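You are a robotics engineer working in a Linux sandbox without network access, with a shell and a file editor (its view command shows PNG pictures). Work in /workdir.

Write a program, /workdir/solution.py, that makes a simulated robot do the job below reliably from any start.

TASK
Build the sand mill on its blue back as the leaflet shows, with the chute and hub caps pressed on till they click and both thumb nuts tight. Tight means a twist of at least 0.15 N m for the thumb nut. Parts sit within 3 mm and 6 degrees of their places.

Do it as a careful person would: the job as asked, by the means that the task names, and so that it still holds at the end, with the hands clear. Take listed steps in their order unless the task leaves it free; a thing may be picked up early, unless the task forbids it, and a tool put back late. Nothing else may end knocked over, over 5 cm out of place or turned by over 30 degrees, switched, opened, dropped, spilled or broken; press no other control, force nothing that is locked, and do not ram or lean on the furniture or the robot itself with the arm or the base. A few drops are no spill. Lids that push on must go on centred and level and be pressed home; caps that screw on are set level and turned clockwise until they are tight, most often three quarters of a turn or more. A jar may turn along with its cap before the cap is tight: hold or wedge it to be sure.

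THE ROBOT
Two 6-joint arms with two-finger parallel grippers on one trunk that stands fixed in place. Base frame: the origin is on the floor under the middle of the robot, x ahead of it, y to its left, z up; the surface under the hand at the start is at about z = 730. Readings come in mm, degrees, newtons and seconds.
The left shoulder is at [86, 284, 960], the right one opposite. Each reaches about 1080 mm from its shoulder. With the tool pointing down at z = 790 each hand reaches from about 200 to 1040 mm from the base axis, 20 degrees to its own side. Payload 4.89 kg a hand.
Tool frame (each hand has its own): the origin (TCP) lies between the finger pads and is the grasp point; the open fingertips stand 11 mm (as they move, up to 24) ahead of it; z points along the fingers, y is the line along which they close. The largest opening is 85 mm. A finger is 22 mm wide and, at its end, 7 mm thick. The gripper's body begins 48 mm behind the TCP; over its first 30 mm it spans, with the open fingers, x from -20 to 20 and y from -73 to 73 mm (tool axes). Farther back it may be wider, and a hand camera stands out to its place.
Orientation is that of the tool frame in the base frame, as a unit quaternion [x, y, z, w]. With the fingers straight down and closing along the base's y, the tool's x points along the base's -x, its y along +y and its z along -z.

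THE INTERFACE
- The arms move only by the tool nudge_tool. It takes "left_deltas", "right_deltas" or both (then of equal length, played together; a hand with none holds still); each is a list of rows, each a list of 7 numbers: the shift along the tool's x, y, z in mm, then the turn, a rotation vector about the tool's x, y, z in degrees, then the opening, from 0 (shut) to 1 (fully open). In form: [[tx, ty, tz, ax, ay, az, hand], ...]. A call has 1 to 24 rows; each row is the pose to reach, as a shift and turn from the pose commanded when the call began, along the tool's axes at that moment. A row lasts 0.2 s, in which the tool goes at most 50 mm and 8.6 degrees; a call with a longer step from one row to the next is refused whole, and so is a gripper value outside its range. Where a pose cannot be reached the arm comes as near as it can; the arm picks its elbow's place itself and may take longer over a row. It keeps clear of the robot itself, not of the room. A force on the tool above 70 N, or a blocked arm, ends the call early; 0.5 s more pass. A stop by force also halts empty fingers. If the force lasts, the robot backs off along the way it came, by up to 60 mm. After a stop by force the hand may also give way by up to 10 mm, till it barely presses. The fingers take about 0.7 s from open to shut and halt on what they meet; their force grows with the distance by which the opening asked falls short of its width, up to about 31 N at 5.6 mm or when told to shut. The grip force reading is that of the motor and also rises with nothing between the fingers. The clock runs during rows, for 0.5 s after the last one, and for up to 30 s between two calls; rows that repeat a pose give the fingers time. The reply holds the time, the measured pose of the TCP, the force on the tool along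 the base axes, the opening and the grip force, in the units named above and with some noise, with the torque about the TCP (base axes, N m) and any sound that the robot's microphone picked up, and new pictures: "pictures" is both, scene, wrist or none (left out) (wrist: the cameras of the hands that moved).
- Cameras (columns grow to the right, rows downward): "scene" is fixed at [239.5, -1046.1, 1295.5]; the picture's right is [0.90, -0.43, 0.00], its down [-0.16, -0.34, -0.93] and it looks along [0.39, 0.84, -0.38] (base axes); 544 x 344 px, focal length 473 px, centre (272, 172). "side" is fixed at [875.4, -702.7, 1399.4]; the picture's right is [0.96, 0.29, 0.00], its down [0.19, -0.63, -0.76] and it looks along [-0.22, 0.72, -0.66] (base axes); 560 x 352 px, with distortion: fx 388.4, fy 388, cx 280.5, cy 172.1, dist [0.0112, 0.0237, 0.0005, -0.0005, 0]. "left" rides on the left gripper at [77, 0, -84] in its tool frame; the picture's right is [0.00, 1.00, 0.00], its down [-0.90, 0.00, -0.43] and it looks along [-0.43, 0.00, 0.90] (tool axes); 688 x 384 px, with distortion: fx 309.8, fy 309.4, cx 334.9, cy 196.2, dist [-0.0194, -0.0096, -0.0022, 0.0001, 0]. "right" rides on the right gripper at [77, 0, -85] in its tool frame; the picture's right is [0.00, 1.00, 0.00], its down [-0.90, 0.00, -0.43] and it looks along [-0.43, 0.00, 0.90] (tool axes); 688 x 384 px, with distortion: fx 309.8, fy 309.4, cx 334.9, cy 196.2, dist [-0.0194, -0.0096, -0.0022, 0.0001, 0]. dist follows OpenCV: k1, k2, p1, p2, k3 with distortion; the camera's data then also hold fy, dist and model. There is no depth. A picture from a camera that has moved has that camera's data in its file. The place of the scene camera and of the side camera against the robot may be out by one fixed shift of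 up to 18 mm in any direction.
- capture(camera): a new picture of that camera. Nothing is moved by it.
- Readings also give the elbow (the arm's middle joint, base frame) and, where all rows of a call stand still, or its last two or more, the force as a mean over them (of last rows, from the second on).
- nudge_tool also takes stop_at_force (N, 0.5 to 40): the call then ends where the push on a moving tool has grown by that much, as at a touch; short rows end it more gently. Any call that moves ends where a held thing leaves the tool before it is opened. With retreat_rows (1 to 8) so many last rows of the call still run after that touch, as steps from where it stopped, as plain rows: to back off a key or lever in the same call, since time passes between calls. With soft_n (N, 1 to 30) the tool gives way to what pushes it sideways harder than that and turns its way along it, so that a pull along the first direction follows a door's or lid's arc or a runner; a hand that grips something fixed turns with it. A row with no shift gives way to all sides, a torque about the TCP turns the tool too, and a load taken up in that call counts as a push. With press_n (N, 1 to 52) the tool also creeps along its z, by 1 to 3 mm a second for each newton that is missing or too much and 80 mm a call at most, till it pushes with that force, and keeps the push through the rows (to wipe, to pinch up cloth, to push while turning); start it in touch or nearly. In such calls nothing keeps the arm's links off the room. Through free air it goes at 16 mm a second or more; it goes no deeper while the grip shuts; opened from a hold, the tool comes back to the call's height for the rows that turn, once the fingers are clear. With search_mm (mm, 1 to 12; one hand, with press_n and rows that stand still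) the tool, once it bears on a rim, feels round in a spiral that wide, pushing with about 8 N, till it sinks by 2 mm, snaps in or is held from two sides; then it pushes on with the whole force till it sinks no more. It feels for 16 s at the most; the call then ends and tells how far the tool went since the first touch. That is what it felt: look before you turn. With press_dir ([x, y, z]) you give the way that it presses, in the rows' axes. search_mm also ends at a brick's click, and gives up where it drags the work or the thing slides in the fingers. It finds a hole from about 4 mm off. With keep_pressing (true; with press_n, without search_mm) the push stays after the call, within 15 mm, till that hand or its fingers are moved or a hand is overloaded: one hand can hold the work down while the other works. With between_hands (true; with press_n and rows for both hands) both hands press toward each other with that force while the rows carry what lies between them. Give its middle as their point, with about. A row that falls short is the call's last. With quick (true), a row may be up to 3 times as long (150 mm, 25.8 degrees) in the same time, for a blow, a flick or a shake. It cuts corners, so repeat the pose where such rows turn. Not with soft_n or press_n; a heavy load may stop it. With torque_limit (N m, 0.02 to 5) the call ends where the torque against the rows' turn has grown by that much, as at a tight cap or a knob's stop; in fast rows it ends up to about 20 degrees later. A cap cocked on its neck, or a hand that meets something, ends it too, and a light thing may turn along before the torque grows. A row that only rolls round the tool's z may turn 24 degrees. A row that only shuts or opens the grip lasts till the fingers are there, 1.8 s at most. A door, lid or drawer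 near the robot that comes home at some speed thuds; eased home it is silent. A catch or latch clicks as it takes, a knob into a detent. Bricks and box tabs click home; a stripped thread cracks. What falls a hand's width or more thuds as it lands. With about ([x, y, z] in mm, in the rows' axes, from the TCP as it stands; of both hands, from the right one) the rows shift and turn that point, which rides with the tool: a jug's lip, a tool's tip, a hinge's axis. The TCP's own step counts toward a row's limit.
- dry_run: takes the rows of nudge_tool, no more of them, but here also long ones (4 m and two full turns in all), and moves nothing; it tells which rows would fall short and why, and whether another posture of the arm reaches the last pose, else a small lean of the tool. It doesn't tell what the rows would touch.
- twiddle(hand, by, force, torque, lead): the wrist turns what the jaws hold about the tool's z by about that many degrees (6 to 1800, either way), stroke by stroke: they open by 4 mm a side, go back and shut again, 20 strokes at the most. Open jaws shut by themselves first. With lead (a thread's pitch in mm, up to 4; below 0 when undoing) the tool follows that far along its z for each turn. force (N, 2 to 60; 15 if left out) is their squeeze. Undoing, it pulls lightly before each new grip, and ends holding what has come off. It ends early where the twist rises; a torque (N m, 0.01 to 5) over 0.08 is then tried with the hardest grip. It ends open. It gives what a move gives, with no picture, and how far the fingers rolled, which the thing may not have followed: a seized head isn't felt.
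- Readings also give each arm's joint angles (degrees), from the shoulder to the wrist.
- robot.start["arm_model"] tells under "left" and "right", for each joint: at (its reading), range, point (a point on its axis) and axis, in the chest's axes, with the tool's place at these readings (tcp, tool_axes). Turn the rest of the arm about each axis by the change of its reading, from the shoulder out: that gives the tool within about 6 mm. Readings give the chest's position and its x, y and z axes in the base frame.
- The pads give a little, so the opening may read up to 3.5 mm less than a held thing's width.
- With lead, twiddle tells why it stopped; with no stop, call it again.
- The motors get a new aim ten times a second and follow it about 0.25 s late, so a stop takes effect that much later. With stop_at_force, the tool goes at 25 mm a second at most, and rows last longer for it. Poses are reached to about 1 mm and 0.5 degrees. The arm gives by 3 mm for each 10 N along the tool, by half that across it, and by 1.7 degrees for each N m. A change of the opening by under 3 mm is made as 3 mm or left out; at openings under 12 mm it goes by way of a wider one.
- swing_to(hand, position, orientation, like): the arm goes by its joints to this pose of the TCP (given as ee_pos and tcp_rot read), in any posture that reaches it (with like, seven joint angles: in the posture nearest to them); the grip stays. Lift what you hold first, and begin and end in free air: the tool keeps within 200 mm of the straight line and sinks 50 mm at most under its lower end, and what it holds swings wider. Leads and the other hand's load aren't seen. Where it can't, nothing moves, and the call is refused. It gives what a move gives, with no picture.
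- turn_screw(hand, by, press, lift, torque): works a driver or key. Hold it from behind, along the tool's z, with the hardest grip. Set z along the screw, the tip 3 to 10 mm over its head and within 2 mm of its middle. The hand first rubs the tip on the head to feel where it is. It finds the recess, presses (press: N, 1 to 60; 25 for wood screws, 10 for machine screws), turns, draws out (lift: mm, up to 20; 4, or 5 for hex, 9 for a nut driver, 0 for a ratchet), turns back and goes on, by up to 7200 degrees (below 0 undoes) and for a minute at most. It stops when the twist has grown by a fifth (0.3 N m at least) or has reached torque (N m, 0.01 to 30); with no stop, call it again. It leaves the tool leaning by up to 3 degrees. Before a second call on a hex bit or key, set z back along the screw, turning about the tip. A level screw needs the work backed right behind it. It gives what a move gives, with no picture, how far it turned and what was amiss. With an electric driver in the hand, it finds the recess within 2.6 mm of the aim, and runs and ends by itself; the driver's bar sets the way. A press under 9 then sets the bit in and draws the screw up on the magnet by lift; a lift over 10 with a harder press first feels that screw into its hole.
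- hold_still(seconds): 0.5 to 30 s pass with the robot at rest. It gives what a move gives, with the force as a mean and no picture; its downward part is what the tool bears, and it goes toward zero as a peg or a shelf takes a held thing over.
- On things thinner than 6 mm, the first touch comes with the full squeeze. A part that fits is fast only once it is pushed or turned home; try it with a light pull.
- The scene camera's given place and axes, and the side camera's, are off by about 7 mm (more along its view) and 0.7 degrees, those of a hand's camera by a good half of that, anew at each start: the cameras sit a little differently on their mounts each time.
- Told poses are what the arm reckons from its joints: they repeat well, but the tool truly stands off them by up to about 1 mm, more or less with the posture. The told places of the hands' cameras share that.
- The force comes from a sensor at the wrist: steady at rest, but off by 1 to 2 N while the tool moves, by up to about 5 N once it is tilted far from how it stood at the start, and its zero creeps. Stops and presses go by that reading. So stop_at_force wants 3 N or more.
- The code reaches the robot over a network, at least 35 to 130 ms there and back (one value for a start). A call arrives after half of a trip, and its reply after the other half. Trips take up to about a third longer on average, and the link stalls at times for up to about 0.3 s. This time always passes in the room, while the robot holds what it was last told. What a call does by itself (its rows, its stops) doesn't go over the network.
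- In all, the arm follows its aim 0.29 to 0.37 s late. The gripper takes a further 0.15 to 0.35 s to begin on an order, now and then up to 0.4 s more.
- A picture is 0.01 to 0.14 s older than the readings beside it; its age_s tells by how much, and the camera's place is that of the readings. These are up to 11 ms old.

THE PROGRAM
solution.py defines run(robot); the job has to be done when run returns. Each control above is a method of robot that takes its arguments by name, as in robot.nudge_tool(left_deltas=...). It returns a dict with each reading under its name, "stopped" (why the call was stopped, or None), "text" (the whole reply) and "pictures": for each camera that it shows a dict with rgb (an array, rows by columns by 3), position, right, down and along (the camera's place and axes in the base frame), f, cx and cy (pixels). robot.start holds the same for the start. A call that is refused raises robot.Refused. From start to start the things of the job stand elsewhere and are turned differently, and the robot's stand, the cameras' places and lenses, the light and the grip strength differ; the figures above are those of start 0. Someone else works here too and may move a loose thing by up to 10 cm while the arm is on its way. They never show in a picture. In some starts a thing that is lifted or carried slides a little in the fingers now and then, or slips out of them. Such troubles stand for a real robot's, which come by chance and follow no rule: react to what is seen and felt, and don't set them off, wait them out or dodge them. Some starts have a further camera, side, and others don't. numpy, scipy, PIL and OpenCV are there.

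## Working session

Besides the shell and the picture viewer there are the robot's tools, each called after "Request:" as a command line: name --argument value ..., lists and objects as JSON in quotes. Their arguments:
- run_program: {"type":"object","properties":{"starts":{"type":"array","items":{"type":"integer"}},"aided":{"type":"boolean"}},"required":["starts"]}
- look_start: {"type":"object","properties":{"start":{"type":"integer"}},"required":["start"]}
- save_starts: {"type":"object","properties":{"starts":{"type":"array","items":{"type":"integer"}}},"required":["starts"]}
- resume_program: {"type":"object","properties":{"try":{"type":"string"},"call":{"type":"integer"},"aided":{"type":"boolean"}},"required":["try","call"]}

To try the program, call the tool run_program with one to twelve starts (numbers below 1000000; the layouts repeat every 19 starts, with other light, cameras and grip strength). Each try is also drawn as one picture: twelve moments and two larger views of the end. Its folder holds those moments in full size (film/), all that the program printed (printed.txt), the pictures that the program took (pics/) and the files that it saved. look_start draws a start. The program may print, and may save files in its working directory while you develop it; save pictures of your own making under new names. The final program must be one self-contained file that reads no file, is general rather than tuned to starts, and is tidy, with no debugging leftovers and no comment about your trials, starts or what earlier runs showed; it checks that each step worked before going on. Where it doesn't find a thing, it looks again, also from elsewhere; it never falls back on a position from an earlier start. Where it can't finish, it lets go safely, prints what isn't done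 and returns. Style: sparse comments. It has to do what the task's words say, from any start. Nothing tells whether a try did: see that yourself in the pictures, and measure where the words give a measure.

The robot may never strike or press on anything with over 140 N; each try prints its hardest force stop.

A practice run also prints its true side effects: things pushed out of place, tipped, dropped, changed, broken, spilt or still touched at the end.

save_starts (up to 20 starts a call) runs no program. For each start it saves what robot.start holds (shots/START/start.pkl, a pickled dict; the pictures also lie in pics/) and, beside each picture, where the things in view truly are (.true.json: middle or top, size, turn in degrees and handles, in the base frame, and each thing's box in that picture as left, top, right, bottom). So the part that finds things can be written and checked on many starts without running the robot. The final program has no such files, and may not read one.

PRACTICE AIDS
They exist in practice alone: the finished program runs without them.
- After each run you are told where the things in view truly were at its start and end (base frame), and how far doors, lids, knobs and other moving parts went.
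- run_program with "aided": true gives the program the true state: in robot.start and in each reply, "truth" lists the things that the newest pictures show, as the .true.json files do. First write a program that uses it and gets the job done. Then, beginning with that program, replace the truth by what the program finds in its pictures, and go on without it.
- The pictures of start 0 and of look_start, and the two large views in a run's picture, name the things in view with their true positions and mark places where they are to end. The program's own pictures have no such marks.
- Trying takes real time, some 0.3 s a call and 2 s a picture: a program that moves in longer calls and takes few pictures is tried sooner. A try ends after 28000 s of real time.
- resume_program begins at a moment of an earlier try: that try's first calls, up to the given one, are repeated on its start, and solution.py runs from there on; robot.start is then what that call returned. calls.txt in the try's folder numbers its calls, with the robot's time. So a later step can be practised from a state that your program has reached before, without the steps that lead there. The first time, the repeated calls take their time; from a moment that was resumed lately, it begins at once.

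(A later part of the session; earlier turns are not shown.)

```bash
cd /workdir; sed -n 205,470p src/80_job.py
```

```text
            part = self.bench.lost[0]
            if (part.kind, part.colour) in self.bench.missing():
                self.look_for(part.kind, part.colour, part.centre)
            self.bench.lost.remove(part)

    def search(self, wanted):
        """Looks for what was lost, and then all round until what is wanted has turned up."""
        bench = self.bench
        self.find_lost()
        sides = (1, -1) if self.busy is self.arms[0] else (-1, 1)
        for places, side in itertools.product(SEARCH, sides):
            if wanted():
                return
            ahead, aside = bench.tray_place(side)
            self.survey([(ahead + farther, aside + side * out, distance) for farther, out, distance in places])
        for place, part in itertools.product([(0, 0), *map(bench.tray_place, sides)], bench.missing()):
            if not wanted():
                self.look_for(*part, carry(bench.origin, [*place, 0]))

    # Taking a part.

    def choose(self, parts, goals):
        """The best of the parts, the arm for it and its plan; or None."""
        def planning(choice, bound):
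            arm, part = choice
            bench = copy.copy(self.bench)
            if part.kind == 'stand':
                part = bench.unpack(part)
            cost, plan = plan_grip(bench, arm, part, goals, bound)
            return cost, (*choice, plan)
        far = [(arm, part, max(arm.distance(part.centre), arm.distance(goals[0][:3, 3])))
               for arm in self.arms for part in parts]
        return cheapest([(max(distance - 850, 0) / 12 + 2 * (arm is not self.busy), (arm, part))
                         for arm, part, distance in far if distance < 1120],
                        planning, 100 if parts[0].tumbled else 45)[1]

    def inspect(self, arm, part, tool):
        """Looks at a loose part from above; returns whether it is there."""
        self.engage(arm)
        arm.preset(85)
        self.travel(arm, shift(z=60) @ tool)
        picture = arm.look()
        self.bench.take_stock([picture])
        if part not in self.bench.things:
            return False
        if self.bench.shows(picture, part):
            self.bench.trace_rim(picture, part)
            return True
        if part is self.back:
            self.follow_back(arm, [])
        else:
            self.bench.lose(part)
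        return False

    def reach_for(self, arm, part, tool, opening):
        """Brings the open fingers down round the part, unless a last look shows that it has moved."""
        self.engage(arm)
        arm.preset(opening)
        top, planned = carry(part.pose, part.shape.corners)[:, 2].max(), part.pose
        height = max(top + 12 - carry(tool, arm.load)[:, 2].min(), 15)
        hover = shift(*height * (way_in(tool) if part.tumbled else UP)) @ tool
        self.travel(arm, hover)
        self.lower(arm, hover)
        if not part.tumbled:
            if not self.bench.shows(arm.look(), part):
                part.pose = planned
                return False
            moved = untwist(inv(planned) @ part.pose)
            if norm(moved[:3]) > 3 or norm(moved[3:]) > 3 and part.kind in ('wheel', *HOLDS.keys() - PERIOD):
                return False
            tool = shift(*part.centre - carry(planned, part.shape.centre)) @ tool
        self.bench.tried += list(fingertips(tool, opening))
        if part.tumbled:
            return self.feel_for(arm, part, tool)
        self.lower(arm, tool)
        return norm(arm.pose[:3, 3] - tool[:3, 3]) < 1.8

    def feel_for(self, arm, part, tool):
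        """Goes down round a tumbled part; round a lying axle, till the fingertips touch the floor."""
        if arm.move(shift(z=-3 * (part.kind == 'axle')) @ tool, 2.5, rest=2, stop_at_force=3):
            arm.touch_down()
        there = norm(arm.pose[:3, 3] - tool[:3, 3]) < (5 if part.kind == 'axle' else 2.5)
        if not there:
            self.bench.lose(part)
        return there

    def pick_up(self, choice, goals):
        """Grips the chosen part so that it can be set at one of the goals; returns the arm, grip and goal, or None."""
        arm, part, (tool, *_) = choice
        if not part.tumbled:
            choice = self.inspect(arm, part, tool) and self.choose([part], goals)
        if choice:
            arm, _, (tool, grip, hold, goal) = choice
            if self.reach_for(arm, part, tool, hold.opening):
                self.grasp(arm, part, grip, hold)
                return arm, grip, goal
        return None

    def grasp(self, arm, part, grip, hold):
        arm.grip(0)
        if part.kind == 'stand':
            part = self.bench.unpack(part)
        if not arm.holds(hold):
            arm.grip(hold.opening)
            if part is not self.back:
                self.bench.lose(part)
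            raise Trouble(f'the {part.kind} was not gripped')
        self.bench.tried = []
        if part is not self.back:
            part.home = arm.pose @ inv(grip) if part.tumbled else part.pose
            part.pose = part.grip = inv(grip)
            arm.held, part.hand, part.hold, part.taker = part, arm.hand, hold, arm
            self.expect(arm, arm.rise(20, 8))

    def fetch(self, kind, colour, seat):
        """Takes a part for that seat, a fallen one first, and returns it."""
        for _ in range(10):
            self.search(lambda: self.bench.supply(kind, colour))
            parts = self.bench.supply(kind, colour)
            parts = [part for part in parts if part.tumbled or part.kind == 'axle'][:1] or parts
            if not parts:
                raise Missing(f'the {kind} was not found')
            target = shift(z=STANDOFF.get(kind, 0) / 2) @ self.target(kind, seat)
            choice = not parts[0].perched and self.choose(parts, spun(target, kind))
            if not choice:
                self.make_way(parts[0], target)
                continue
            taken = self.pick_up(choice, spun(target, kind))
            if taken:
                arm, _, goal = taken
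                arm.held.goal = seat @ inv(target) @ goal
                return arm.held
        raise Trouble(f'the {kind} could not be taken')

    def fit_held(self, arm, picture, knocked=False):
        """Finds how the part lies between the fingers. `knocked`: it has missed its seat, and is now well clear."""
        part, start = arm.held, arm.held.grip
        pads = shift(z=fingertip(arm.opening) - 8)

        def fit(poses, spread, steps=NEAR):
            edges = best_fit([picture], part, poses, freedom(spread, inv(start) @ pads), self.bench.scenery, steps)
            return edges, part.pose
        if part.kind == 'axle':
            fit([start], [.6, .4, .5, .2, 1.5 if part.tumbled else .2, 0], NEAR[1:])
            slip = np.eye(4) if part.tumbled else slippage(picture, part, pads, knocked)
            part.pose, part.grip = slip @ part.pose, slip @ start
            return
        if part.kind == 'wheel':
            edges, pose = fit([start @ turn(z=yaw) for yaw in range(-24, 25, 8)], [1, .5, .7, .7, 1.5, 3])
        elif part.kind in PERIOD:
            edges, pose = fit([start], [.45, .5, .9, .7, 2.5, 1.5])
        else:
            edges, pose = fit([start], [1.5, .8, 1.5, 1, 2.5, 2], WIDE)
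        if edges < (.58 if part.kind in ('nut', 'cap') else .68):
            slid = [shift(*-drop * arm.pose[2, :3] * [1, 0, 1]) @ pads @ turn(y=angle) @ inv(pads) @ start
                    for drop, angle in itertools.product((0, 3, 6, 10), (0, -8, 8, -16, 16))]
            other = fit(slid, [.6, .5, 1.5, .7, 4, 2])
            edges, pose = other if other[0] > edges + .12 else (edges, pose)
        between_pads = untwist(inv(pads) @ pose @ inv(start) @ pads) * [1, 0, 1, 0, 1, 1]
        part.pose, part.grip = pose, pads @ twist(between_pads) @ inv(pads) @ start

    def let_go(self, arm):
        arm.ease()
        arm.grip(self.release(arm).hold.opening)
        self.expect(arm, arm.rise(25))

    def set_down(self, arm, goal):
        part = arm.held
        self.travel(arm, goal @ inv(part.pose))
        self.fit_held(arm, arm.look())
        tool = goal @ inv(part.pose)
        self.travel(arm, tool)
        arm.move(shift(z=-1 - DROP * part.tumbled) @ tool, 5, stop_at_force=4)
        self.expect(arm)
        self.let_go(arm)
        part.pose = shift(*(part.pose - goal)[:2, 3]) @ goal
        if part.tumbled:
            self.bench.lose(part)

    def put_aside(self, part, goals):
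        """Moves the part to one of the goals; returns whether there was a way to."""
        choice = goals and self.choose([part], goals)
        taken = choice and self.pick_up(choice, goals)
        if taken:
            arm, _, goal = taken
            self.set_down(arm, goal)
        return bool(choice)

    def make_way(self, part, goal):
        """Moves a part that cannot go straight to its goal to a handier spot, or else a neighbour that hems it in.

        A tumbled part is set upright, or at first on its side."""
        skin = carry(part.pose, part.shape.skin)
        gaps = {t: cKDTree(skin).query(carry(t.pose, t.shape.skin))[0].min() for t in self.bench.movable}
        for thing in sorted((t for t in gaps if gaps[t] < 45), key=gaps.get):
            giver = self.nearest(thing.centre)
            takers = dict.fromkeys([self.nearest(goal[:3, 3]) if thing is part else giver, giver])
            for rest, taker in itertools.product(rests(thing), takers):
                if self.put_aside(thing, free_spots(self.bench, thing, giver, taker, skin, rest)):
                    return
        arm = self.nearest(part.centre)
        self.engage(arm)
        for picture in self.view(arm, part.centre, 150):
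            self.bench.trace_rim(picture, part)
            if part.tumbled or not self.bench.shows(picture, part):
                self.bench.lose(part)
        raise Trouble(f'the {part.kind} cannot be taken to its place')

    def place_back(self):
        """Slides the back to where the arms reach all its seats."""
        for _ in range(8):
            self.find_lost()
            way, blocking = plan_site(self.bench, self.arms)
            if blocking:
                part, arm = blocking[0], self.nearest(blocking[0].centre)
                swept = np.vstack([carry(pose, self.back.shape.skin) for pose in way[::2] + way[-1:]])
                if self.put_aside(part, free_spots(self.bench, part, arm, arm, swept)):
                    continue
            choice = way and not blocking and self.choose([self.back], way[-1:])
            if not choice:
                return
            taken = self.pick_up(choice, way[-1:])
            if not taken:
                continue
            arm, grip, _ = taken
            arm.follow([pose @ grip for pose in way], stop_at_force=12)
            self.back.pose = flat(*(arm.pose @ inv(grip))[:2, 3], TABLE, yaw_of(arm.pose @ inv(grip)))
            arm.grip(HOLDS['back'].opening)
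            self.follow_back(arm, self.view(arm, self.back.pose[:3, 3], 260))
            if norm(untwist(inv(way[-1]) @ self.back.pose)) < 12:
                return

    # Building a part in.

    def target(self, kind, seat):
        """Where the seat is; the caps go by the bar, which has some play."""
        if kind == 'cap':
            return self.bench.built('bar')[0].pose @ shift(z=-SLEEVE_TOP) @ seat
        return self.back.pose @ seat

    def line_up(self, arm):
        """Fits the held part and the mill to one picture; returns whether the mill is seen."""
        picture, last = arm.look(), self.back.pose
        self.fit_held(arm, picture)
        if support(self.bench.fit_mill([picture], {self.back: freedom([2, 2, 0, 0, 0, 1])})['mill'], 40) > .6:
            return True
        self.back.pose = last
        return self.fit_back([picture]) > .65

    def gauge(self, arm):
        """Touches the top of the boss with the held axle, to learn how far that sticks out."""
        part = arm.held
        tool = self.back.pose @ shift(x=5, z=ENTRY['axle']) @ part.goal @ inv(part.grip)
        self.travel(arm, tool)
        if arm.move(shift(z=-8) @ tool, 3, stop_at_force=4):
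            self.expect(arm)
            arm.press(3)
            part.pose = part.grip = part.grip @ shift(z=tool[2, 3] - arm.pose[2, 3])
            arm.ease()
        self.expect(arm, arm.rise(12))

    def insert(self, arm, doubtful):
        """Lowers the held part onto its seat. `doubtful` says that it may have slid in the fingers."""
        part = arm.held

        def target():
```

```bash
cd /workdir; ls runs/038_start305 | head -20; ls runs/038_start305 | wc -l; cat runs/038_start305/truth.txt | tail -30 | cut -c1-400; cut -c1-160 runs/038_start305/dev.txt | head -120
```

```text
calls_dev.txt
ck1326.pkl
ck156.pkl
ck43.pkl
ck65.pkl
ck659.pkl
ck81.pkl
dev.txt
first.pkl
p001.pkl
p001.png
p002.pkl
p002.png
p003.pkl
p003.png
p004.pkl
p004.png
p005.pkl
p005.png
p006.pkl
1607
p768 sand_mill_back[732.0,93.0,762.0]y42t0 cross_bar[761.0,-145.0,748.0]y-73t2 steel_axle[716.0,129.0,761.0]y-108t0 red_paddle_wheel[843.0,291.0,749.0]y-90t0 steel_axle[746.0,244.0,745.0]y180t110 yellow_paddle_wheel[846.0,441.0,749.0]y-73t0 steel_axle[731.0,73.0,761.0]y-122t0 green_paddle_wheel[841.0,365.0,749.0]y-179t0 sand_hopper[883.0,-204.0,754.0]y113t0 mill_foot[807.0,-255.0,754.0]y-73t0 hub_
p769 sand_mill_back[732.0,93.0,762.0]y42t0 cross_bar[761.0,-145.0,748.0]y-73t2 steel_axle[716.0,129.0,761.0]y-108t0 red_paddle_wheel[843.0,291.0,749.0]y-90t0 steel_axle[746.0,244.0,745.0]y180t110 yellow_paddle_wheel[846.0,441.0,749.0]y-73t0 steel_axle[731.0,73.0,761.0]y-122t0 green_paddle_wheel[841.0,365.0,749.0]y-179t0 sand_hopper[883.0,-204.0,754.0]y113t0 mill_foot[807.0,-255.0,754.0]y-73t0 hub_
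p770 sand_mill_back[732.0,93.0,762.0]y42t0 cross_bar[761.0,-145.0,748.0]y-73t2 steel_axle[716.0,129.0,761.0]y-108t0 red_paddle_wheel[843.0,291.0,749.0]y-90t0 steel_axle[746.0,244.0,745.0]y180t110 yellow_paddle_wheel[846.0,441.0,749.0]y-73t0 steel_axle[731.0,73.0,761.0]y-122t0 green_paddle_wheel[841.0,365.0,749.0]y-179t0 sand_hopper[883.0,-204.0,754.0]y113t0 mill_foot[807.0,-255.0,754.0]y-73t0 hub_
p771 sand_mill_back[732.0,93.0,762.0]y42t0 cross_bar[761.0,-145.0,748.0]y-73t2 steel_axle[716.0,129.0,761.0]y-108t0 red_paddle_wheel[843.0,291.0,749.0]y-90t0 steel_axle[746.0,244.0,745.0]y180t110 yellow_paddle_wheel[846.0,441.0,749.0]y-73t0 steel_axle[731.0,73.0,761.0]y-122t0 green_paddle_wheel[841.0,365.0,749.0]y-179t0 sand_hopper[883.0,-204.0,754.0]y113t0 mill_foot[807.0,-255.0,754.0]y-73t0 hub_
p772 sand_mill_back[732.0,93.0,762.0]y42t0 cross_bar[761.0,-145.0,748.0]y-73t2 steel_axle[716.0,129.0,761.0]y-108t0 red_paddle_wheel[843.0,291.0,749.0]y-90t0 steel_axle[746.0,244.0,745.0]y180t110 yellow_paddle_wheel[846.0,441.0,749.0]y-73t0 steel_axle[731.0,73.0,761.0]y-122t0 green_paddle_wheel[841.0,365.0,749.0]y-179t0 sand_hopper[883.0,-204.0,754.0]y113t0 mill_foot[807.0,-255.0,754.0]y-73t0 hub_
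p773 sand_mill_back[732.0,93.0,762.0]y42t0 cross_bar[761.0,-145.0,748.0]y-73t2 steel_axle[716.0,129.0,761.0]y-108t0 red_paddle_wheel[843.0,291.0,749.0]y-90t0 steel_axle[746.0,244.0,745.0]y180t110 yellow_paddle_wheel[846.0,441.0,749.0]y-73t0 steel_axle[731.0,73.0,761.0]y-122t0 green_paddle_wheel[841.0,365.0,749.0]y-179t0 sand_hopper[883.0,-204.0,754.0]y113t0 mill_foot[807.0,-255.0,754.0]y-73t0 hub_
p774 sand_mill_back[732.0,93.0,762.0]y42t0 cross_bar[761.0,-145.0,748.0]y-73t2 steel_axle[716.0,129.0,761.0]y-108t0 red_paddle_wheel[843.0,291.0,749.0]y-90t0 steel_axle[746.0,244.0,745.0]y180t110 yellow_paddle_wheel[846.0,441.0,749.0]y-73t0 steel_axle[731.0,73.0,761.0]y-122t0 green_paddle_wheel[841.0,365.0,749.0]y-179t0 sand_hopper[883.0,-204.0,754.0]y113t0 mill_foot[807.0,-255.0,754.0]y-73t0 hub_
p775 sand_mill_back[732.0,93.0,762.0]y42t0 cross_bar[761.0,-145.0,748.0]y-73t2 steel_axle[716.0,129.0,761.0]y-108t0 red_paddle_wheel[843.0,291.0,749.0]y-90t0 steel_axle[746.0,244.0,745.0]y180t110 yellow_paddle_wheel[846.0,441.0,749.0]y-73t0 steel_axle[731.0,73.0,761.0]y-122t0 green_paddle_wheel[841.0,365.0,749.0]y-179t0 sand_hopper[883.0,-204.0,754.0]y113t0 mill_foot[807.0,-255.0,754.0]y-73t0 hub_
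p776 sand_mill_back[732.0,93.0,762.0]y42t0 cross_bar[761.0,-145.0,748.0]y-73t2 steel_axle[716.0,129.0,761.0]y-108t0 red_paddle_wheel[843.0,291.0,749.0]y-90t0 steel_axle[746.0,244.0,745.0]y180t110 yellow_paddle_wheel[846.0,441.0,749.0]y-73t0 steel_axle[731.0,73.0,761.0]y-122t0 green_paddle_wheel[841.0,365.0,749.0]y-179t0 sand_hopper[883.0,-204.0,754.0]y113t0 mill_foot[807.0,-255.0,754.0]y-73t0 hub_
p777 sand_mill_back[732.0,93.0,762.0]y42t0 cross_bar[761.0,-145.0,748.0]y-73t2 steel_axle[716.0,129.0,761.0]y-108t0 red_paddle_wheel[843.0,291.0,749.0]y-90t0 steel_axle[746.0,244.0,745.0]y180t110 yellow_paddle_wheel[846.0,441.0,749.0]y-73t0 steel_axle[731.0,73.0,761.0]y-122t0 green_paddle_wheel[841.0,365.0,749.0]y-179t0 sand_hopper[883.0,-204.0,754.0]y113t0 mill_foot[807.0,-255.0,754.0]y-73t0 hub_
p778 sand_mill_back[732.0,93.0,762.0]y42t0 cross_bar[761.0,-145.0,748.0]y-73t2 steel_axle[716.0,129.0,761.0]y-108t0 red_paddle_wheel[843.0,291.0,749.0]y-90t0 steel_axle[746.0,244.0,745.0]y180t110 yellow_paddle_wheel[846.0,441.0,749.0]y-73t0 steel_axle[731.0,73.0,761.0]y-122t0 green_paddle_wheel[841.0,365.0,749.0]y-179t0 sand_hopper[883.0,-204.0,754.0]y113t0 mill_foot[807.0,-255.0,754.0]y-73t0 hub_
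p779 sand_mill_back[732.0,93.0,762.0]y42t0 cross_bar[761.0,-145.0,748.0]y-73t2 steel_axle[716.0,129.0,761.0]y-108t0 red_paddle_wheel[843.0,291.0,749.0]y-90t0 steel_axle[746.0,244.0,745.0]y180t110 yellow_paddle_wheel[846.0,441.0,749.0]y-73t0 steel_axle[731.0,73.0,761.0]y-122t0 green_paddle_wheel[841.0,365.0,749.0]y-179t0 sand_hopper[883.0,-204.0,754.0]y113t0 mill_foot[807.0,-255.0,754.0]y-73t0 hub_
p780 sand_mill_back[732.0,93.0,762.0]y42t0 cross_bar[761.0,-145.0,748.0]y-73t2 steel_axle[716.0,129.0,761.0]y-108t0 red_paddle_wheel[843.0,291.0,749.0]y-90t0 steel_axle[746.0,244.0,745.0]y180t110 yellow_paddle_wheel[846.0,441.0,749.0]y-73t0 steel_axle[731.0,73.0,761.0]y-122t0 green_paddle_wheel[841.0,365.0,749.0]y-179t0 sand_hopper[883.0,-204.0,754.0]y113t0 mill_foot[807.0,-255.0,754.0]y-73t0 hub_
p781 sand_mill_back[732.0,93.0,762.0]y42t0 cross_bar[761.0,-145.0,748.0]y-73t2 steel_axle[716.0,129.0,761.0]y-108t0 red_paddle_wheel[843.0,291.0,749.0]y-90t0 steel_axle[746.0,244.0,745.0]y180t110 yellow_paddle_wheel[846.0,441.0,749.0]y-73t0 steel_axle[731.0,73.0,761.0]y-122t0 green_paddle_wheel[841.0,365.0,749.0]y-179t0 sand_hopper[883.0,-204.0,754.0]y113t0 mill_foot[807.0,-255.0,754.0]y-73t0 hub_
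p782 sand_mill_back[732.0,93.0,762.0]y42t0 cross_bar[761.0,-145.0,748.0]y-73t2 steel_axle[716.0,129.0,761.0]y-108t0 red_paddle_wheel[843.0,291.0,749.0]y-90t0 steel_axle[746.0,244.0,745.0]y180t110 yellow_paddle_wheel[846.0,441.0,749.0]y-73t0 steel_axle[731.0,73.0,761.0]y-122t0 green_paddle_wheel[841.0,365.0,749.0]y-179t0 sand_hopper[883.0,-204.0,754.0]y113t0 mill_foot[807.0,-255.0,754.0]y-73t0 hub_
p783 sand_mill_back[732.0,93.0,762.0]y42t0 cross_bar[761.0,-145.0,748.0]y-73t2 steel_axle[716.0,129.0,761.0]y-108t0 red_paddle_wheel[843.0,291.0,749.0]y-90t0 steel_axle[746.0,244.0,745.0]y180t110 yellow_paddle_wheel[846.0,441.0,749.0]y-73t0 steel_axle[731.0,73.0,761.0]y-122t0 green_paddle_wheel[841.0,365.0,749.0]y-179t0 sand_hopper[883.0,-204.0,754.0]y113t0 mill_foot[807.0,-255.0,754.0]y-73t0 hub_
p784 sand_mill_back[732.0,93.0,762.0]y42t0 cross_bar[761.0,-145.0,748.0]y-73t2 steel_axle[716.0,129.0,761.0]y-108t0 red_paddle_wheel[843.0,291.0,749.0]y-90t0 steel_axle[746.0,244.0,745.0]y180t110 yellow_paddle_wheel[846.0,441.0,749.0]y-73t0 steel_axle[731.0,73.0,761.0]y-122t0 green_paddle_wheel[841.0,365.0,749.0]y-179t0 sand_hopper[883.0,-204.0,754.0]y113t0 mill_foot[807.0,-255.0,754.0]y-73t0 hub_
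p785 sand_mill_back[732.0,93.0,762.0]y42t0 cross_bar[761.0,-145.0,748.0]y-73t2 steel_axle[716.0,129.0,761.0]y-108t0 red_paddle_wheel[843.0,291.0,749.0]y-90t0 steel_axle[746.0,244.0,745.0]y180t110 yellow_paddle_wheel[846.0,441.0,749.0]y-73t0 steel_axle[731.0,73.0,761.0]y-122t0 green_paddle_wheel[841.0,365.0,749.0]y-179t0 sand_hopper[883.0,-204.0,754.0]y113t0 mill_foot[807.0,-255.0,754.0]y-73t0 hub_
p786 sand_mill_back[732.0,93.0,762.0]y42t0 cross_bar[761.0,-145.0,748.0]y-73t2 steel_axle[716.0,129.0,761.0]y-108t0 red_paddle_wheel[843.0,291.0,749.0]y-90t0 steel_axle[746.0,244.0,745.0]y180t110 yellow_paddle_wheel[846.0,441.0,749.0]y-73t0 steel_axle[731.0,73.0,761.0]y-122t0 green_paddle_wheel[841.0,365.0,749.0]y-179t0 sand_hopper[883.0,-204.0,754.0]y113t0 mill_foot[807.0,-255.0,754.0]y-73t0 hub_
p787 sand_mill_back[732.0,93.0,762.0]y42t0 cross_bar[761.0,-145.0,748.0]y-73t2 steel_axle[716.0,129.0,761.0]y-108t0 red_paddle_wheel[843.0,291.0,749.0]y-90t0 steel_axle[746.0,244.0,745.0]y180t110 yellow_paddle_wheel[846.0,441.0,749.0]y-73t0 steel_axle[731.0,73.0,761.0]y-122t0 green_paddle_wheel[841.0,365.0,749.0]y-179t0 sand_hopper[883.0,-204.0,754.0]y113t0 mill_foot[807.0,-255.0,754.0]y-73t0 hub_
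p788 sand_mill_back[732.0,93.0,762.0]y42t0 cross_bar[761.0,-145.0,748.0]y-73t2 steel_axle[716.0,129.0,761.0]y-108t0 red_paddle_wheel[843.0,291.0,749.0]y-90t0 steel_axle[746.0,244.0,745.0]y180t110 yellow_paddle_wheel[846.0,441.0,749.0]y-73t0 steel_axle[731.0,73.0,761.0]y-122t0 green_paddle_wheel[841.0,365.0,749.0]y-179t0 sand_hopper[883.0,-204.0,754.0]y113t0 mill_foot[807.0,-255.0,754.0]y-73t0 hub_
p789 sand_mill_back[732.0,93.0,762.0]y42t0 cross_bar[761.0,-145.0,748.0]y-73t2 steel_axle[716.0,129.0,761.0]y-108t0 red_paddle_wheel[843.0,291.0,749.0]y-90t0 steel_axle[746.0,244.0,745.0]y180t110 yellow_paddle_wheel[846.0,441.0,749.0]y-73t0 steel_axle[731.0,73.0,761.0]y-122t0 green_paddle_wheel[841.0,365.0,749.0]y-179t0 sand_hopper[883.0,-204.0,754.0]y113t0 mill_foot[807.0,-255.0,754.0]y-73t0 hub_
p790 sand_mill_back[732.0,93.0,762.0]y42t0 cross_bar[761.0,-145.0,748.0]y-73t2 steel_axle[716.0,129.0,761.0]y-108t0 red_paddle_wheel[843.0,291.0,749.0]y-90t0 steel_axle[746.0,244.0,745.0]y180t110 yellow_paddle_wheel[846.0,441.0,749.0]y-73t0 steel_axle[731.0,73.0,761.0]y-122t0 green_paddle_wheel[841.0,365.0,749.0]y-179t0 sand_hopper[883.0,-204.0,754.0]y113t0 mill_foot[807.0,-255.0,754.0]y-73t0 hub_
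p791 sand_mill_back[732.0,93.0,762.0]y42t0 cross_bar[761.0,-145.0,748.0]y-73t2 steel_axle[716.0,129.0,761.0]y-108t0 red_paddle_wheel[843.0,291.0,749.0]y-90t0 steel_axle[746.0,244.0,745.0]y180t110 yellow_paddle_wheel[846.0,441.0,749.0]y-73t0 steel_axle[731.0,73.0,761.0]y-122t0 green_paddle_wheel[841.0,365.0,749.0]y-179t0 sand_hopper[883.0,-204.0,754.0]y113t0 mill_foot[807.0,-255.0,754.0]y-73t0 hub_
p792 sand_mill_back[732.0,93.0,762.0]y42t0 cross_bar[761.0,-145.0,748.0]y-73t2 steel_axle[716.0,129.0,761.0]y-108t0 red_paddle_wheel[843.0,291.0,749.0]y-90t0 steel_axle[746.0,244.0,745.0]y180t110 yellow_paddle_wheel[846.0,441.0,749.0]y-73t0 steel_axle[731.0,73.0,761.0]y-122t0 green_paddle_wheel[841.0,365.0,749.0]y-179t0 sand_hopper[883.0,-204.0,754.0]y113t0 mill_foot[807.0,-255.0,754.0]y-73t0 hub_
p793 sand_mill_back[732.0,93.0,762.0]y42t0 cross_bar[761.0,-145.0,748.0]y-73t2 steel_axle[716.0,129.0,761.0]y-108t0 red_paddle_wheel[843.0,291.0,749.0]y-90t0 steel_axle[746.0,244.0,745.0]y180t110 yellow_paddle_wheel[846.0,441.0,749.0]y-73t0 steel_axle[731.0,73.0,761.0]y-122t0 green_paddle_wheel[841.0,365.0,749.0]y-179t0 sand_hopper[883.0,-204.0,754.0]y113t0 mill_foot[807.0,-255.0,754.0]y-73t0 hub_
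p794 sand_mill_back[732.0,93.0,762.0]y42t0 cross_bar[761.0,-145.0,748.0]y-73t2 steel_axle[716.0,129.0,761.0]y-108t0 red_paddle_wheel[843.0,291.0,749.0]y-90t0 steel_axle[746.0,244.0,745.0]y180t110 yellow_paddle_wheel[846.0,441.0,749.0]y-73t0 steel_axle[731.0,73.0,761.0]y-122t0 green_paddle_wheel[841.0,365.0,749.0]y-179t0 sand_hopper[883.0,-204.0,754.0]y113t0 mill_foot[807.0,-255.0,754.0]y-73t0 hub_
p795 sand_mill_back[732.0,93.0,762.0]y42t0 cross_bar[761.0,-145.0,748.0]y-73t2 steel_axle[716.0,129.0,761.0]y-108t0 red_paddle_wheel[843.0,291.0,749.0]y-90t0 steel_axle[746.0,244.0,745.0]y180t110 yellow_paddle_wheel[846.0,441.0,749.0]y-73t0 steel_axle[731.0,73.0,761.0]y-122t0 green_paddle_wheel[841.0,365.0,749.0]y-179t0 sand_hopper[883.0,-204.0,754.0]y113t0 mill_foot[807.0,-255.0,754.0]y-73t0 hub_
p796 sand_mill_back[732.0,93.0,762.0]y42t0 cross_bar[761.0,-145.0,748.0]y-73t2 steel_axle[716.0,129.0,761.0]y-108t0 red_paddle_wheel[843.0,291.0,749.0]y-90t0 steel_axle[746.0,244.0,745.0]y180t110 yellow_paddle_wheel[846.0,441.0,749.0]y-73t0 steel_axle[731.0,73.0,761.0]y-122t0 green_paddle_wheel[841.0,365.0,749.0]y-179t0 sand_hopper[883.0,-204.0,754.0]y113t0 mill_foot[807.0,-255.0,754.0]y-73t0 hub_
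p797 sand_mill_back[732.0,93.0,762.0]y42t0 cross_bar[761.0,-145.0,748.0]y-73t2 steel_axle[716.0,129.0,761.0]y-108t0 red_paddle_wheel[843.0,291.0,749.0]y-90t0 steel_axle[746.0,244.0,745.0]y180t110 yellow_paddle_wheel[846.0,441.0,749.0]y-73t0 steel_axle[731.0,73.0,761.0]y-122t0 green_paddle_wheel[841.0,365.0,749.0]y-179t0 sand_hopper[883.0,-204.0,754.0]y113t0 mill_foot[807.0,-255.0,754.0]y-73t0 hub_
[0 t0 r0] find_back
[2 t0 r3] survey ((-45 -290 330) (0 -120 380) (0 120 380) (-25 290 330))
[3 t3 r6]  calibrate r
[5 t6 r10]    fit fit_back p3 back [-0.7 -0.1  0.   0.   0.   0.3] s0.49/1046
[12 t16 r26]    fit fit p7 back [ 2.5  2.6  0.   0.   0.  -0.1] s0.95/3852
[12 t16 r26]    fit fit p7 back [ 1.7 -1.4  0.   0.   0.  -0.9] s0.95/3852
[12 t16 r27]    fit fit p7 back [-2.   0.9  0.   0.   0.  -4.9] s0.29/3888
[12 t16 r27]    fit fit p7 back [ 2.5  2.6  0.   0.   0.  -0.1] s0.95/3852
[12 t16 r27]    fit fit p7 back [ 1.7 -1.5  0.   0.   0.  -0.9] s0.95/3852
[12 t16 r28]    fit fit p7 back [-2.8  0.6  0.   0.   0.  -5.7] s0.27/3897
[12 t16 r28]    fit fit p7 back [ 2.5  2.6  0.   0.   0.  -0.1] s0.95/3852
[12 t16 r29]    fit fit p7 back [ 1.7 -1.5  0.   0.   0.  -0.8] s0.95/3852
[12 t16 r29]    fit fit p7 back [-1.6  1.1  0.   0.   0.  -5.2] s0.33/3907
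[12 t16 r29]    fit fit p7 back [ 0.  0.  0.  0.  0. -0.] s0.95/3855
[17 t29 r43]  calibrate l
[19 t32 r48]    fit fit_back p10 back [ 0.  0.  0.  0.  0. -0.] s0.84/999
[26 t43 r64]    fit fit p14 back [ 1.  -0.5  0.   0.   0.   0.6] s0.93/4019
[26 t43 r64]    fit fit p14 back [3.6 0.8 0.  0.  0.  0.2] s0.93/4019
[26 t43 r64]    fit fit p14 back [-2.6 -1.7  0.   0.   0.   3.7] s0.21/4044
[26 t43 r65]    fit fit p14 back [ 1.  -0.5  0.   0.   0.   0.6] s0.93/4019
[26 t43 r65]    fit fit p14 back [3.7 0.8 0.  0.  0.  0.2] s0.93/4019
[26 t43 r65]    fit fit p14 back [-2.2 -0.2  0.   0.   0.   0.6] s0.23/4059
[26 t43 r66]    fit fit p14 back [ 1.  -0.5  0.   0.   0.   0.6] s0.93/4019
[26 t43 r66]    fit fit p14 back [3.6 0.8 0.  0.  0.  0.2] s0.93/4019
[26 t43 r66]    fit fit p14 back [-2.5 -1.7  0.   0.   0.   3.7] s0.21/4044
[26 t43 r67]    fit fit p14 back [-0.   0.   0.   0.   0.   0.1] s0.93/4019
[30 t52 r109]   new leaflet[1033.4   89.8  730.     0.9] tray[768.3 367.5 730.   89.9] tray[ 782.1 -217.8  730.   107.4] stand[673.3 340.7 734.   89.9] stand[67
[30 t52 r109] place_back
[30 t52 r112]   plan l back 3.0 lean 0 head -22/-51 goal lean 0 w15.5 1.6s
[30 t52 r112]  inspect l back[732.2 128.9 730.   73.5] [ 741.7  111.5  761.3 -162.6]
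[32 t72 r128]    fit shows p17 back [-0.3  0.   0.   0.   0.  -0.1] s0.92 l0.90 
[32 t72 r128]    fit trace_rim p17 rim [-2.1 -0.   0.   0.   0.   0.3] s0.89  
[32 t72 r128]   = True
[32 t72 r129]   plan l back 3.0 lean 0 head -22/-51 goal lean 0 w15.5 0.3s
[32 t72 r129]  reach_for l back[732.1 128.6 730.   73.5] [ 741.5  111.2  761.3 -165.1] 32
[35 t76 r133]    fit shows p18 back [-0.2 -0.   0.   0.   0.   0.1] s0.92 l0.89 
[36 t80 r137]   = True
[43 t93 r157]    ~true p19 sand mill back [733.0, 94.0, 762.0] yaw 42.0 tilt 0 [730.0, 794.0]
[43 t93 r157]   fit fit_back p19 back [ 0.8 -0.5  0.   0.   0.  -2.1] s0.95/1029
[43 t93 r157] STEP 0 axle None
[43 t93 r157]  plan l axle 0.2 lean 0 head 7/6 goal lean 0 w6 0.4s
[43 t93 r158]  plan l axle 0.1 lean 0 head 3/6 goal lean 0 w6 0.1s
[43 t93 r158]  plan l axle 0.1 lean 0 head -2/6 goal lean 0 w6 0.1s
[43 t93 r158] inspect l stand[673.4 440.7 734.   89.9] [673.4 440.7 777.8 -90. ]
[45 t97 r163]   fit shows p20 stand [ 0.  -0.1  0.   0.   0.   0. ] s0.84  
[45 t97 r163]   fit trace_rim p20 rim [ 0.6 -2.5  0.   0.   0.   0.1] s0.87  
[45 t97 r163]  = True
[45 t97 r163]  plan l axle 0.1 lean 0 head -2/6 goal lean 0 w6 0.1s
[45 t97 r163] reach_for l stand[673.5 440.7 734.   89.9] [673.5 440.7 777.8 -90. ] 22
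[48 t101 r169]   fit shows p21 stand [0.1 0.2 0.  0.  0.  0. ] s0.84  
[49 t104 r172]  = True
[54 t112 r184]   ~inhand p22 steel axle [ 0.1 -0.6 18.6] tilt 0 believed [-0.  0. 18.] 0
[54 t112 r184]  held p22 [-0.3 -0.1 -0.2  0.   0.   0. ] s1.00/28  w6.1
[54 t112 r184]  fit fit_back p22 back [0.4 0.3 0.  0.  0.  0. ] s0.92/629
[57 t117 r194]   ~inhand p23 steel axle [ 0.8  0.2 18.7] tilt 0 believed [-0.3 -0.1 17.9] 0
[57 t117 r194]  held p23 [ 0.1  0.1  0.  -0.   0.  -0. ] s0.81/26  w6.1
[57 t117 r194]  fit line_up p23 back [-0.4 -0.2  0.   0.   0.  -0.1] s0.87/574
[60 t120 r200]   ~inhand p24 steel axle [ 0.5  0.3 18.1] tilt 0 believed [-0.2 -0.  17.9] 0
[60 t120 r200]  held p24 [-0.1  0.   0.  -0.  -0.   0. ] s0.71/28  w6.1
[60 t120 r200]  fit line_up p24 back [-0.2  0.1  0.   0.   0.   0.1] s0.92/512
[60 t120 r200]  let_go at [11.9 37.5  5.4 -0.2 -0.2 29.8]
[62 t124 r203] confirm axle[716.7 129.5 735.4  71.7]
[65 t128 r208]    ~true p25 steel axle [716.0, 130.0, 761.0] yaw -108.0 tilt 0 [735.0, 787.0]
[65 t128 r208]   fit fit_back p25 back [0.2 0.1 0.  0.  0.  0. ] s0.94/1089 axle s0.68/96
[65 t128 r208]   fit confirm p25 axle [ 0.3 -0.   0.1  0.3  0.1  0. ] s0.81  seat error [ 0.3 -0.   0.2  0.4  0.3 -0. ]
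[65 t128 r208]  = True
[65 t128 r208] STEP 1 axle None
[65 t128 r208]  plan l axle 0.2 lean 0 head 7/-6 goal lean 0 w6 0.1s
[65 t128 r208]  plan l axle 0.1 lean 0 head 3/-6 goal lean 0 w6 0.1s
[65 t128 r208] inspect l stand[673.3 390.7 734.   89.9] [673.3 390.7 777.8 -90. ]
[67 t132 r212]   fit shows p26 stand [ 0.1 -0.1  0.   0.   0.   0. ] s0.87  
[67 t132 r212]   fit trace_rim p26 rim [-0.1  0.2  0.   0.   0.  -0.2] s0.84  
[67 t132 r212]  = True
[67 t132 r212]  plan l axle 0.1 lean 0 head 3/-6 goal lean 0 w6 0.1s
[67 t132 r212] reach_for l stand[673.4 390.7 734.   89.9] [673.4 390.7 777.8  -0.2] 22
[70 t135 r217]   fit shows p27 stand [0. 0. 0. 0. 0. 0.] s0.78  
[71 t138 r219]  = True
[76 t146 r227] DROP axle [709.4 198.6 814.9  70. ]
[78 t150 r229] lose axle[709.3 198.7 814.9  70. ]
[78 t150 r229] PRINT Trying again: the axle slipped out of the hand.
[78 t150 r229] recover False
[81 t154 r232] STEP 1 axle None
[81 t154 r232] look_for axle None [709.2 198.6 840.7]
[84 t157 r235]    ~true p28 steel axle [746.0, 244.0, 745.0] yaw 180.0 tilt 110 [733.0, 757.0]
[84 t157 r235]    ~true p28 hub cap [795.0, 294.0, 740.0] yaw 90.0 tilt 180 [734.0, 746.0]
[86 t161 r239]   fit check p28 cap [-2.2 -0.1  0.   0.   0.   0. ] s0.10 l0.00 
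[86 t161 r239]  lose cap[776.3 262.5 734.   -0. ]
[86 t161 r239]   gone cap[776.3 262.5 734.   -0. ]
[86 t161 r239]   missing [('axle', None), ('cap', 'purple')]
[93 t195 r306]   fit locate_axle p32 axle [693.3 245.1 733.1   0.    0.   -0. ] s0.16  
[93 t195 r308]   locate 0.68 axle [748.1 244.7 741. ] tilt 90
[100 t213 r323]   fit locate_axle p35 axle [749.  238.3 732.5   0.    0.    0. ] s0.48  
[100 t213 r328]   locate 0.82 axle [749.  238.3 758.2] tilt 0
[107 t231 r342]   fit locate_axle p38 axle [633.4 242.1 732.4   0.    0.   -0. ] s0.33  
[107 t231 r345]   locate 0.70 axle [660.6 239.4 737. ] tilt 90
[114 t250 r359]   fit locate_axle p41 axle [691.9  43.  733.1   0.    0.    0. ] s0.11  
[114 t250 r362]   locate 0.50 axle [707.   30.5 733. ] tilt 90
[121 t268 r376]   fit locate_axle p44 axle [682.3 243.3 732.9   0.    0.    0. ] s0.18  
[121 t268 r379]   locate 0.65 axle [714.5 238.  733. ] tilt 90
[121 t268 r379] look_for cap purple [776.3 262.5 739.2]
[125 t279 r387]   missing [('axle', None), ('cap', 'purple')]
[132 t295 r402]   locate 1.24 cap [794.9 294.  741.2] tilt 180
[132 t295 r402]  plan l axle 0.2 lean 0 head 7/-6 goal lean 0 w6 0.1s
[132 t295 r402] inspect l stand[673.3 340.7 734.   89.9] [673.3 340.7 777.8 -90. ]
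[134 t300 r406]   missing [('axle', None)]
[134 t300 r406]   fit shows p50 stand [-0.1  0.2  0.   0.   0.   0. ] s0.85  
[134 t300 r407]   fit trace_rim p50 rim [-0.   0.5  0.   0.   0.   0. ] s0.89  
[134 t300 r407]  = True
[134 t300 r407]  plan l axle 0.2 lean 0 head 7/-6 goal lean 0 w6 0.1s
[134 t300 r407] reach_for l stand[673.1 340.5 734.   89.9] [673.1 340.5 777.8 180. ] 22
[137 t305 r411]   fit shows p51 stand [ 0.4 -0.1  0.   0.   0.   0. ] s0.84  
[138 t308 r412]  = True
[143 t315 r421]   ~inhand p52 steel axle [ 0.1  0.1 18.3] tilt 1 believed [-0.  0. 18.] 0
[143 t315 r421]  held p52 [-0.4 -0.2 -0.2  0.1  0.   0. ] s0.87/31  w6.1
[143 t315 r421]  fit fit_back p52 back [-0.6 -0.3  0.   0.   0.   0. ] s0.95/497 axle s0.97/96
[146 t320 r427]   ~inhand p53 steel axle [ 0.1 -0.6 18.1] tilt 0 believed [-0.4 -0.2 17.8] 0
[146 t320 r427]  held p53 [ 0.1  0.1  0.  -0.   0.   0. ] s0.96/27  w6.1
[146 t320 r427]  fit line_up p53 back [-0.2  0.   0.   0.   0.   0.1] s0.90/385 axle s0.94/96
[148 t322 r429]   ~inhand p54 steel axle [ 0.4  0.4 18.3] tilt 0 believed [-0.3 -0.  17.8] 0
[148 t322 r429]  held p54 [-0. -0. -0. -0. -0.  0.] s0.89/27  w6.1
```

```bash
cd /workdir; grep -n -E "new |inspect|lose|look_for|PRINT|STEP|locate [0-9]" runs/038_start305/dev.txt | cut -c1-150 | sed -n 20,110p; grep -n -A75 "^def seek_stands" src/35_find.py
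```

```text
131:[156 t333 r439] STEP 2 axle None
141:[182 t372 r477]   new stand[673.3 289.5 734.   90.2]
143:[182 t372 r477] inspect l stand[673.3 289.5 734.   90.2] [ 673.3  289.5  777.8 -166. ]
145:[184 t374 r479]  lose stand[680.6 289.7 734.   90.2]
147:[184 t374 r479] look_for axle None [680.6 289.7 759.8]
150:[195 t415 r533]   locate 0.67 axle [658.  239.4 737. ] tilt 90
152:[202 t433 r552]   locate 0.47 axle [758.  422.9 758.8] tilt 0
154:[209 t452 r573]   locate 0.74 axle [661. 239. 737.] tilt 90
156:[216 t470 r598]   locate 0.66 axle [767.7 235.3 733. ] tilt 90
158:[223 t489 r622]   locate 0.57 axle [567.1 377.7 733. ] tilt 90
168:[249 t531 r674]   new stand[673.3 290.5 734.   90.2]
170:[249 t531 r674] inspect l stand[673.3 290.5 734.   90.2] [ 673.3  290.5  777.8 -166. ]
172:[251 t534 r678]  lose stand[677.5 283.  734.   90.2]
174:[251 t534 r678] look_for axle None [677.5 283.  759.8]
177:[262 t573 r731]   locate 0.67 axle [657.7 237.2 737. ] tilt 90
179:[269 t591 r751]   locate 0.44 axle [758.  422.1 758.6] tilt 0
181:[276 t610 r772]   locate 0.64 axle [744.5 244.4 737. ] tilt 90
183:[283 t628 r794]   locate 0.72 axle [661.3 238.8 737. ] tilt 90
185:[290 t646 r814]   locate 0.58 axle [567.6 143.4 733. ] tilt 90
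195:[316 t689 r860]   new stand[673.3 290.5 734.   90.2]
197:[316 t689 r860] inspect l stand[673.3 290.5 734.   90.2] [ 673.3  290.5  777.8 -166. ]
199:[318 t691 r863]  lose stand[680.9 287.  734.   90.2]
201:[318 t691 r863] look_for axle None [680.9 287.  759.8]
204:[329 t729 r915]   locate 0.70 axle [658.9 236.1 737. ] tilt 90
206:[336 t747 r936]   locate 0.45 axle [758.7 422.6 758.6] tilt 0
208:[343 t766 r954]   locate 0.71 axle [660.2 239.7 737. ] tilt 90
210:[350 t784 r972]   locate 0.66 axle [745.4 242.6 741. ] tilt 90
212:[357 t802 r990]   locate 0.62 axle [527.3 360.  760. ] tilt 0
222:[383 t844 r1034]   new stand[674.3 290.5 734.   90.2]
224:[383 t844 r1034] inspect l stand[674.3 290.5 734.   90.2] [ 674.3  290.5  777.8 -166. ]
226:[385 t847 r1038]  lose stand[682.8 287.8 734.   90.2]
228:[385 t847 r1038] look_for axle None [682.8 287.8 759.8]
231:[396 t883 r1089]   locate 0.71 axle [660.5 239.8 737. ] tilt 90
233:[403 t901 r1111]   locate 0.68 axle [745.9 246.9 741. ] tilt 90
235:[410 t919 r1130]   locate 0.49 axle [758.4 422.6 758.4] tilt 0
237:[417 t937 r1155]   locate 0.70 axle [657.8 238.9 733. ] tilt 90
239:[424 t955 r1174]   locate 0.58 axle [528.3 358.9 759.2] tilt 0
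252:[457 t1008 r1240] look_for axle None [733.2 124.9 730. ]
253:[462 t1018 r1253]   new stand[674.3 290.5 734.   90.2]
255:[462 t1018 r1253] inspect l stand[674.3 290.5 734.   90.2] [ 674.3  290.5  777.8 -166. ]
257:[464 t1022 r1260]  lose stand[681.9 282.8 734.   90.2]
259:[464 t1022 r1260] look_for axle None [681.9 282.8 759.8]
262:[475 t1059 r1316]   locate 0.68 axle [745.6 245.3 741. ] tilt 90
264:[482 t1077 r1337]   locate 0.63 axle [818.4 374.6 759.5] tilt 0
266:[489 t1095 r1358]   locate 0.59 axle [527.  362.6 760.6] tilt 0
268:[496 t1114 r1381]   locate 0.73 axle [637.  247.1 758.9] tilt 0
270:[503 t1132 r1403]   locate 0.40 axle [710.1 117.5 758.8] tilt 0
283:[536 t1186 r1464] look_for axle None [733.2 124.9 730. ]
286:[549 t1232 r1522]   locate 0.56 axle [830.3 -65.  733. ] tilt 90
288:[557 t1253 r1547]   locate 0.67 axle [745.4 242.  737. ] tilt 90
290:[564 t1272 r1571]   locate 0.64 axle [745.8 240.5 741. ] tilt 90
292:[571 t1290 r1594]   locate 0.63 axle [871.3 239.2 737. ] tilt 90
294:[578 t1309 r1617]   locate 0.57 axle [567.5  49.8 733. ] tilt 90
295:[578 t1309 r1617] look_for axle None [770.1 365.8 730. ]
298:[589 t1350 r1679]   locate 0.65 axle [746.  247.6 741. ] tilt 90
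300:[596 t1368 r1707]   locate 0.51 axle [711.8 306.1 758.8] tilt 0
302:[603 t1387 r1736]   locate 0.75 axle [744.9 239.6 741. ] tilt 90
304:[610 t1405 r1763]   locate 0.67 axle [857.4 493.3 759.6] tilt 0
306:[617 t1424 r1788]   locate 0.68 axle [744.8 241.3 741. ] tilt 90
307:[617 t1424 r1788] look_for axle None [ 782.1 -217.8  730. ]
310:[629 t1468 r1865]   locate 0.73 axle [ 793.2 -161.9  737. ] tilt 90
312:[636 t1487 r1887]   locate 0.79 axle [ 731.5 -146.4  741. ] tilt 90
314:[643 t1505 r1905]   locate 0.65 axle [ 813.7 -109.6  733. ] tilt 90
316:[650 t1524 r1930]   locate 0.83 axle [ 689.4 -183.4  737. ] tilt 90
318:[657 t1542 r1957]   locate 0.60 axle [824.4 -66.7 759.7] tilt 0
319:[657 t1542 r1957] PRINT Trying again: the axle was not found.
321:[659 t1546 r1962] STEP 2 axle None
334:[693 t1598 r2045]   new stand[673.3 290.5 734.   90.2]
336:[693 t1598 r2045] inspect l stand[673.3 290.5 734.   90.2] [ 673.3  290.5  777.8 -166. ]
338:[695 t1600 r2048]  lose stand[680.7 283.5 734.   90.2]
340:[695 t1600 r2048] look_for axle None [680.7 283.5 759.8]
343:[706 t1636 r2109]   locate 0.68 axle [657.3 237.  733. ] tilt 90
345:[713 t1655 r2135]   locate 0.69 axle [746.5 247.9 741. ] tilt 90
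347:[720 t1673 r2160]   locate 0.43 axle [758.8 422.1 758.5] tilt 0
349:[727 t1691 r2179]   locate 0.73 axle [660.1 240.  737. ] tilt 90
351:[734 t1710 r2201]   locate 0.57 axle [527.4 361.1 759.7] tilt 0
361:[760 t1752 r2241]   new stand[671.3 290.5 734.   90.2]
363:[760 t1752 r2241] inspect l stand[671.3 290.5 734.   90.2] [ 671.3  290.5  777.8 -166. ]
365:[762 t1754 r2244]  lose stand[679.  290.5 734.   90.2]
367:[762 t1754 r2244] look_for axle None [679.  290.5 759.8]
370:[773 t1793 r2304]   locate 0.52 axle [758.3 422.9 758.9] tilt 0
372:[780 t1811 r2327]   locate 0.69 axle [745.7 245.3 741. ] tilt 90
374:[787 t1829 r2350]   locate 0.63 axle [627.2 259.  737. ] tilt 90
376:[794 t1847 r2381]   locate 0.72 axle [661.8 238.8 737. ] tilt 90
378:[801 t1865 r2406]   locate 0.60 axle [546.5 236.6 741. ] tilt 90
391:[834 t1918 r2486] look_for axle None [733.2 124.9 730. ]
393:[839 t1929 r2501]   new stand[672.3 290.5 734.   90.2]
395:[839 t1929 r2501] inspect l stand[672.3 290.5 734.   90.2] [ 672.3  290.5  777.8 -166. ]
397:[841 t1933 r2509]  lose stand[680.3 282.7 734.   90.2]
399:[841 t1933 r2509] look_for axle None [680.3 282.7 759.8]
402:[852 t1971 r2566]   locate 0.67 axle [660.8 237.6 733. ] tilt 90
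247:def seek_stands(pictures, tray, scenery):
248-    """The row of the axles' sockets has the colour of its tray and is found by their round edges."""
249-    xy = np.stack(np.meshgrid(np.arange(-115., 116), np.arange(-125., 126)), -1)
250-    points = carry(tray.pose, at_height(xy.reshape(-1, 2), TRAY_FLOOR + SOCKET_TOP))
251-    votes, views = np.zeros(xy.shape[:2]), np.zeros(xy.shape[:2])
252-    for picture in pictures:
253-        uv = picture.pixels(points).reshape(xy.shape)
254-        plain = colours(picture, 'grey')[0] & ~picture.masks['white']
255-        plain = picture.sample(plain.astype(np.float32), uv) * picture.inside(uv) > .5
256-        plain = cv2.erode(plain.astype(np.uint8), cv2.getStructuringElement(cv2.MORPH_ELLIPSE, (21, 21)))
257-        grey = cv2.GaussianBlur(np.log(picture.sample(picture.rgb.astype(np.float32), uv).mean(2) + 5), (0, 0), .7)
258-        slope = np.stack(np.gradient(grey - cv2.GaussianBlur(grey, (0, 0), 2.5))[::-1], -1)
259-        slope /= norm(slope)[..., None] + .015
260-        rounds = [np.roll(abs(slope @ out) - abs(slope @ [-out[1], out[0]]),
261-                          tuple(-np.round(8.8 * out[::-1]).astype(int)), (0, 1)) for out in ring(24)]
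262-        weight = plain * (300 / norm(picture.camera[:3, 3] - points).reshape(plain.shape)) ** 4
263-        votes += weight * np.mean(rounds, 0)
264-        views += weight
265-    votes = cv2.GaussianBlur(votes / (views + .2), (0, 0), .8)
266-    rows = []
267-    for angle in np.radians([-2, -1, 0, 1, 2, 88, 89, 90, 91, 92]):
268-        pitch = np.round(SOCKET_PITCH * np.array([np.cos(angle), np.sin(angle)])).astype(int)
269-        three = [cv2.warpAffine(votes, np.c_[np.eye(2), k * pitch], votes.shape[::-1]) for k in (-1, 0, 1)]
270-        scores = (np.mean(three, 0) + np.min(three, 0)) / 2
271-        rows.append((scores.max(), xy.reshape(-1, 2)[scores.argmax()], pitch))
272-    score, middle, pitch = max(rows, key=lambda row: row[0])
273-    return [(score, Thing('stand', None, tray.pose @ shift(*middle + k * pitch, TRAY_FLOOR))) for k in (-1, 0, 1)]
274-
275-
276-def best_fit(pictures, thing, poses, free, scenery, steps=NEAR):
277-    """Fits the thing's edges, setting out from each of the poses; keeps the best fit and returns its support."""
278-    results = []
279-    for thing.pose in poses:
280-        results.append((support(refine(pictures, {thing: free}, scenery, steps)[thing]), thing.pose))
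281-    edges, thing.pose = max(results, key=lambda r: r[0])
282-    return edges
283-
284-
285-def axle_ends(picture, axle):
286-    """How far along the held axle's supposed axis its tip and top are seen from their places, and if clearly.
287-
288-    At the tip the mirror shank ceases to differ from what lies beside it; the top is a colourless spot."""
289-    def rise(values, *windows):
290-        before, after = (np.mean([np.roll(values, -k, 0) for k in range(*window)], 0) for window in windows)
291-        return after - before
292-    heights = np.arange(-40, 80, .25)
293-    points = carry(axle.pose, heights[:, None] * UP) + np.linspace((0, -5, 0), (0, 5, 0), 21)[:, None]
294-    rgb = picture.sample(cv2.GaussianBlur(picture.rgb.astype(np.float32), (0, 0), .9),
295-                         picture.project(carry(inv(picture.mount), points)))
296-    light = np.log(rgb + 15)
297-    shank, sides = light[6:15], (light[:3].mean(0), light[-3:].mean(0))
298-    contrast = np.min([norm(shank - side) for side in sides], 0).mean(0)
299-    own, *beside = (norm(rise(strip, (-12, -3), (4, 13))) for strip in (shank.mean(0), *sides))
300-    tip = (rise(contrast, (-24, -1), (2, 25)) + own - np.max(beside, 0)) * (abs(heights + 8) < 22)
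301-    top = rise(np.log(np.ptp(rgb[10], axis=1) + 10), (-12, 5), (10, 17)) * (abs(heights - 44) < 16)
302-    return heights[[tip.argmax(), top.argmax()]] - (-3.6, 51.6), np.array([tip.max() > .3, top.max() > 1])
303-
304-
305-def slippage(picture, axle, pads, knocked):
306-    """How the held axle has moved between the pads. It can only have slid outward, unless it was knocked."""
307-    misses, clear = axle_ends(picture, axle)
308-    clear &= [knocked, knocked or misses[1] < 0]
309-    if (abs(misses) * clear).max() < 2.5:
310-        return np.eye(4)
311-    ends, to_camera = np.array([0 * UP, axle.shape.high * UP]), inv(picture.mount)
312-    seen = picture.project(carry(to_camera @ axle.pose, ends + misses[:, None] * UP))
313-
314-    def slip(x):
315-        return pads @ turn(y=x[1] * clear[0]) @ inv(pads) @ shift(*x[0] * axle.pose[:3, 2])
316-
317-    def errors(x):
318-        return np.r_[(picture.project(carry(to_camera @ slip(x) @ axle.pose, ends)) - seen)[clear, 1], x / 20]
319-    return slip(optimize.least_squares(errors, (0., 0.)).x)
320-
321-
322-# Finding a part that has fallen, and may lie any way up.
```

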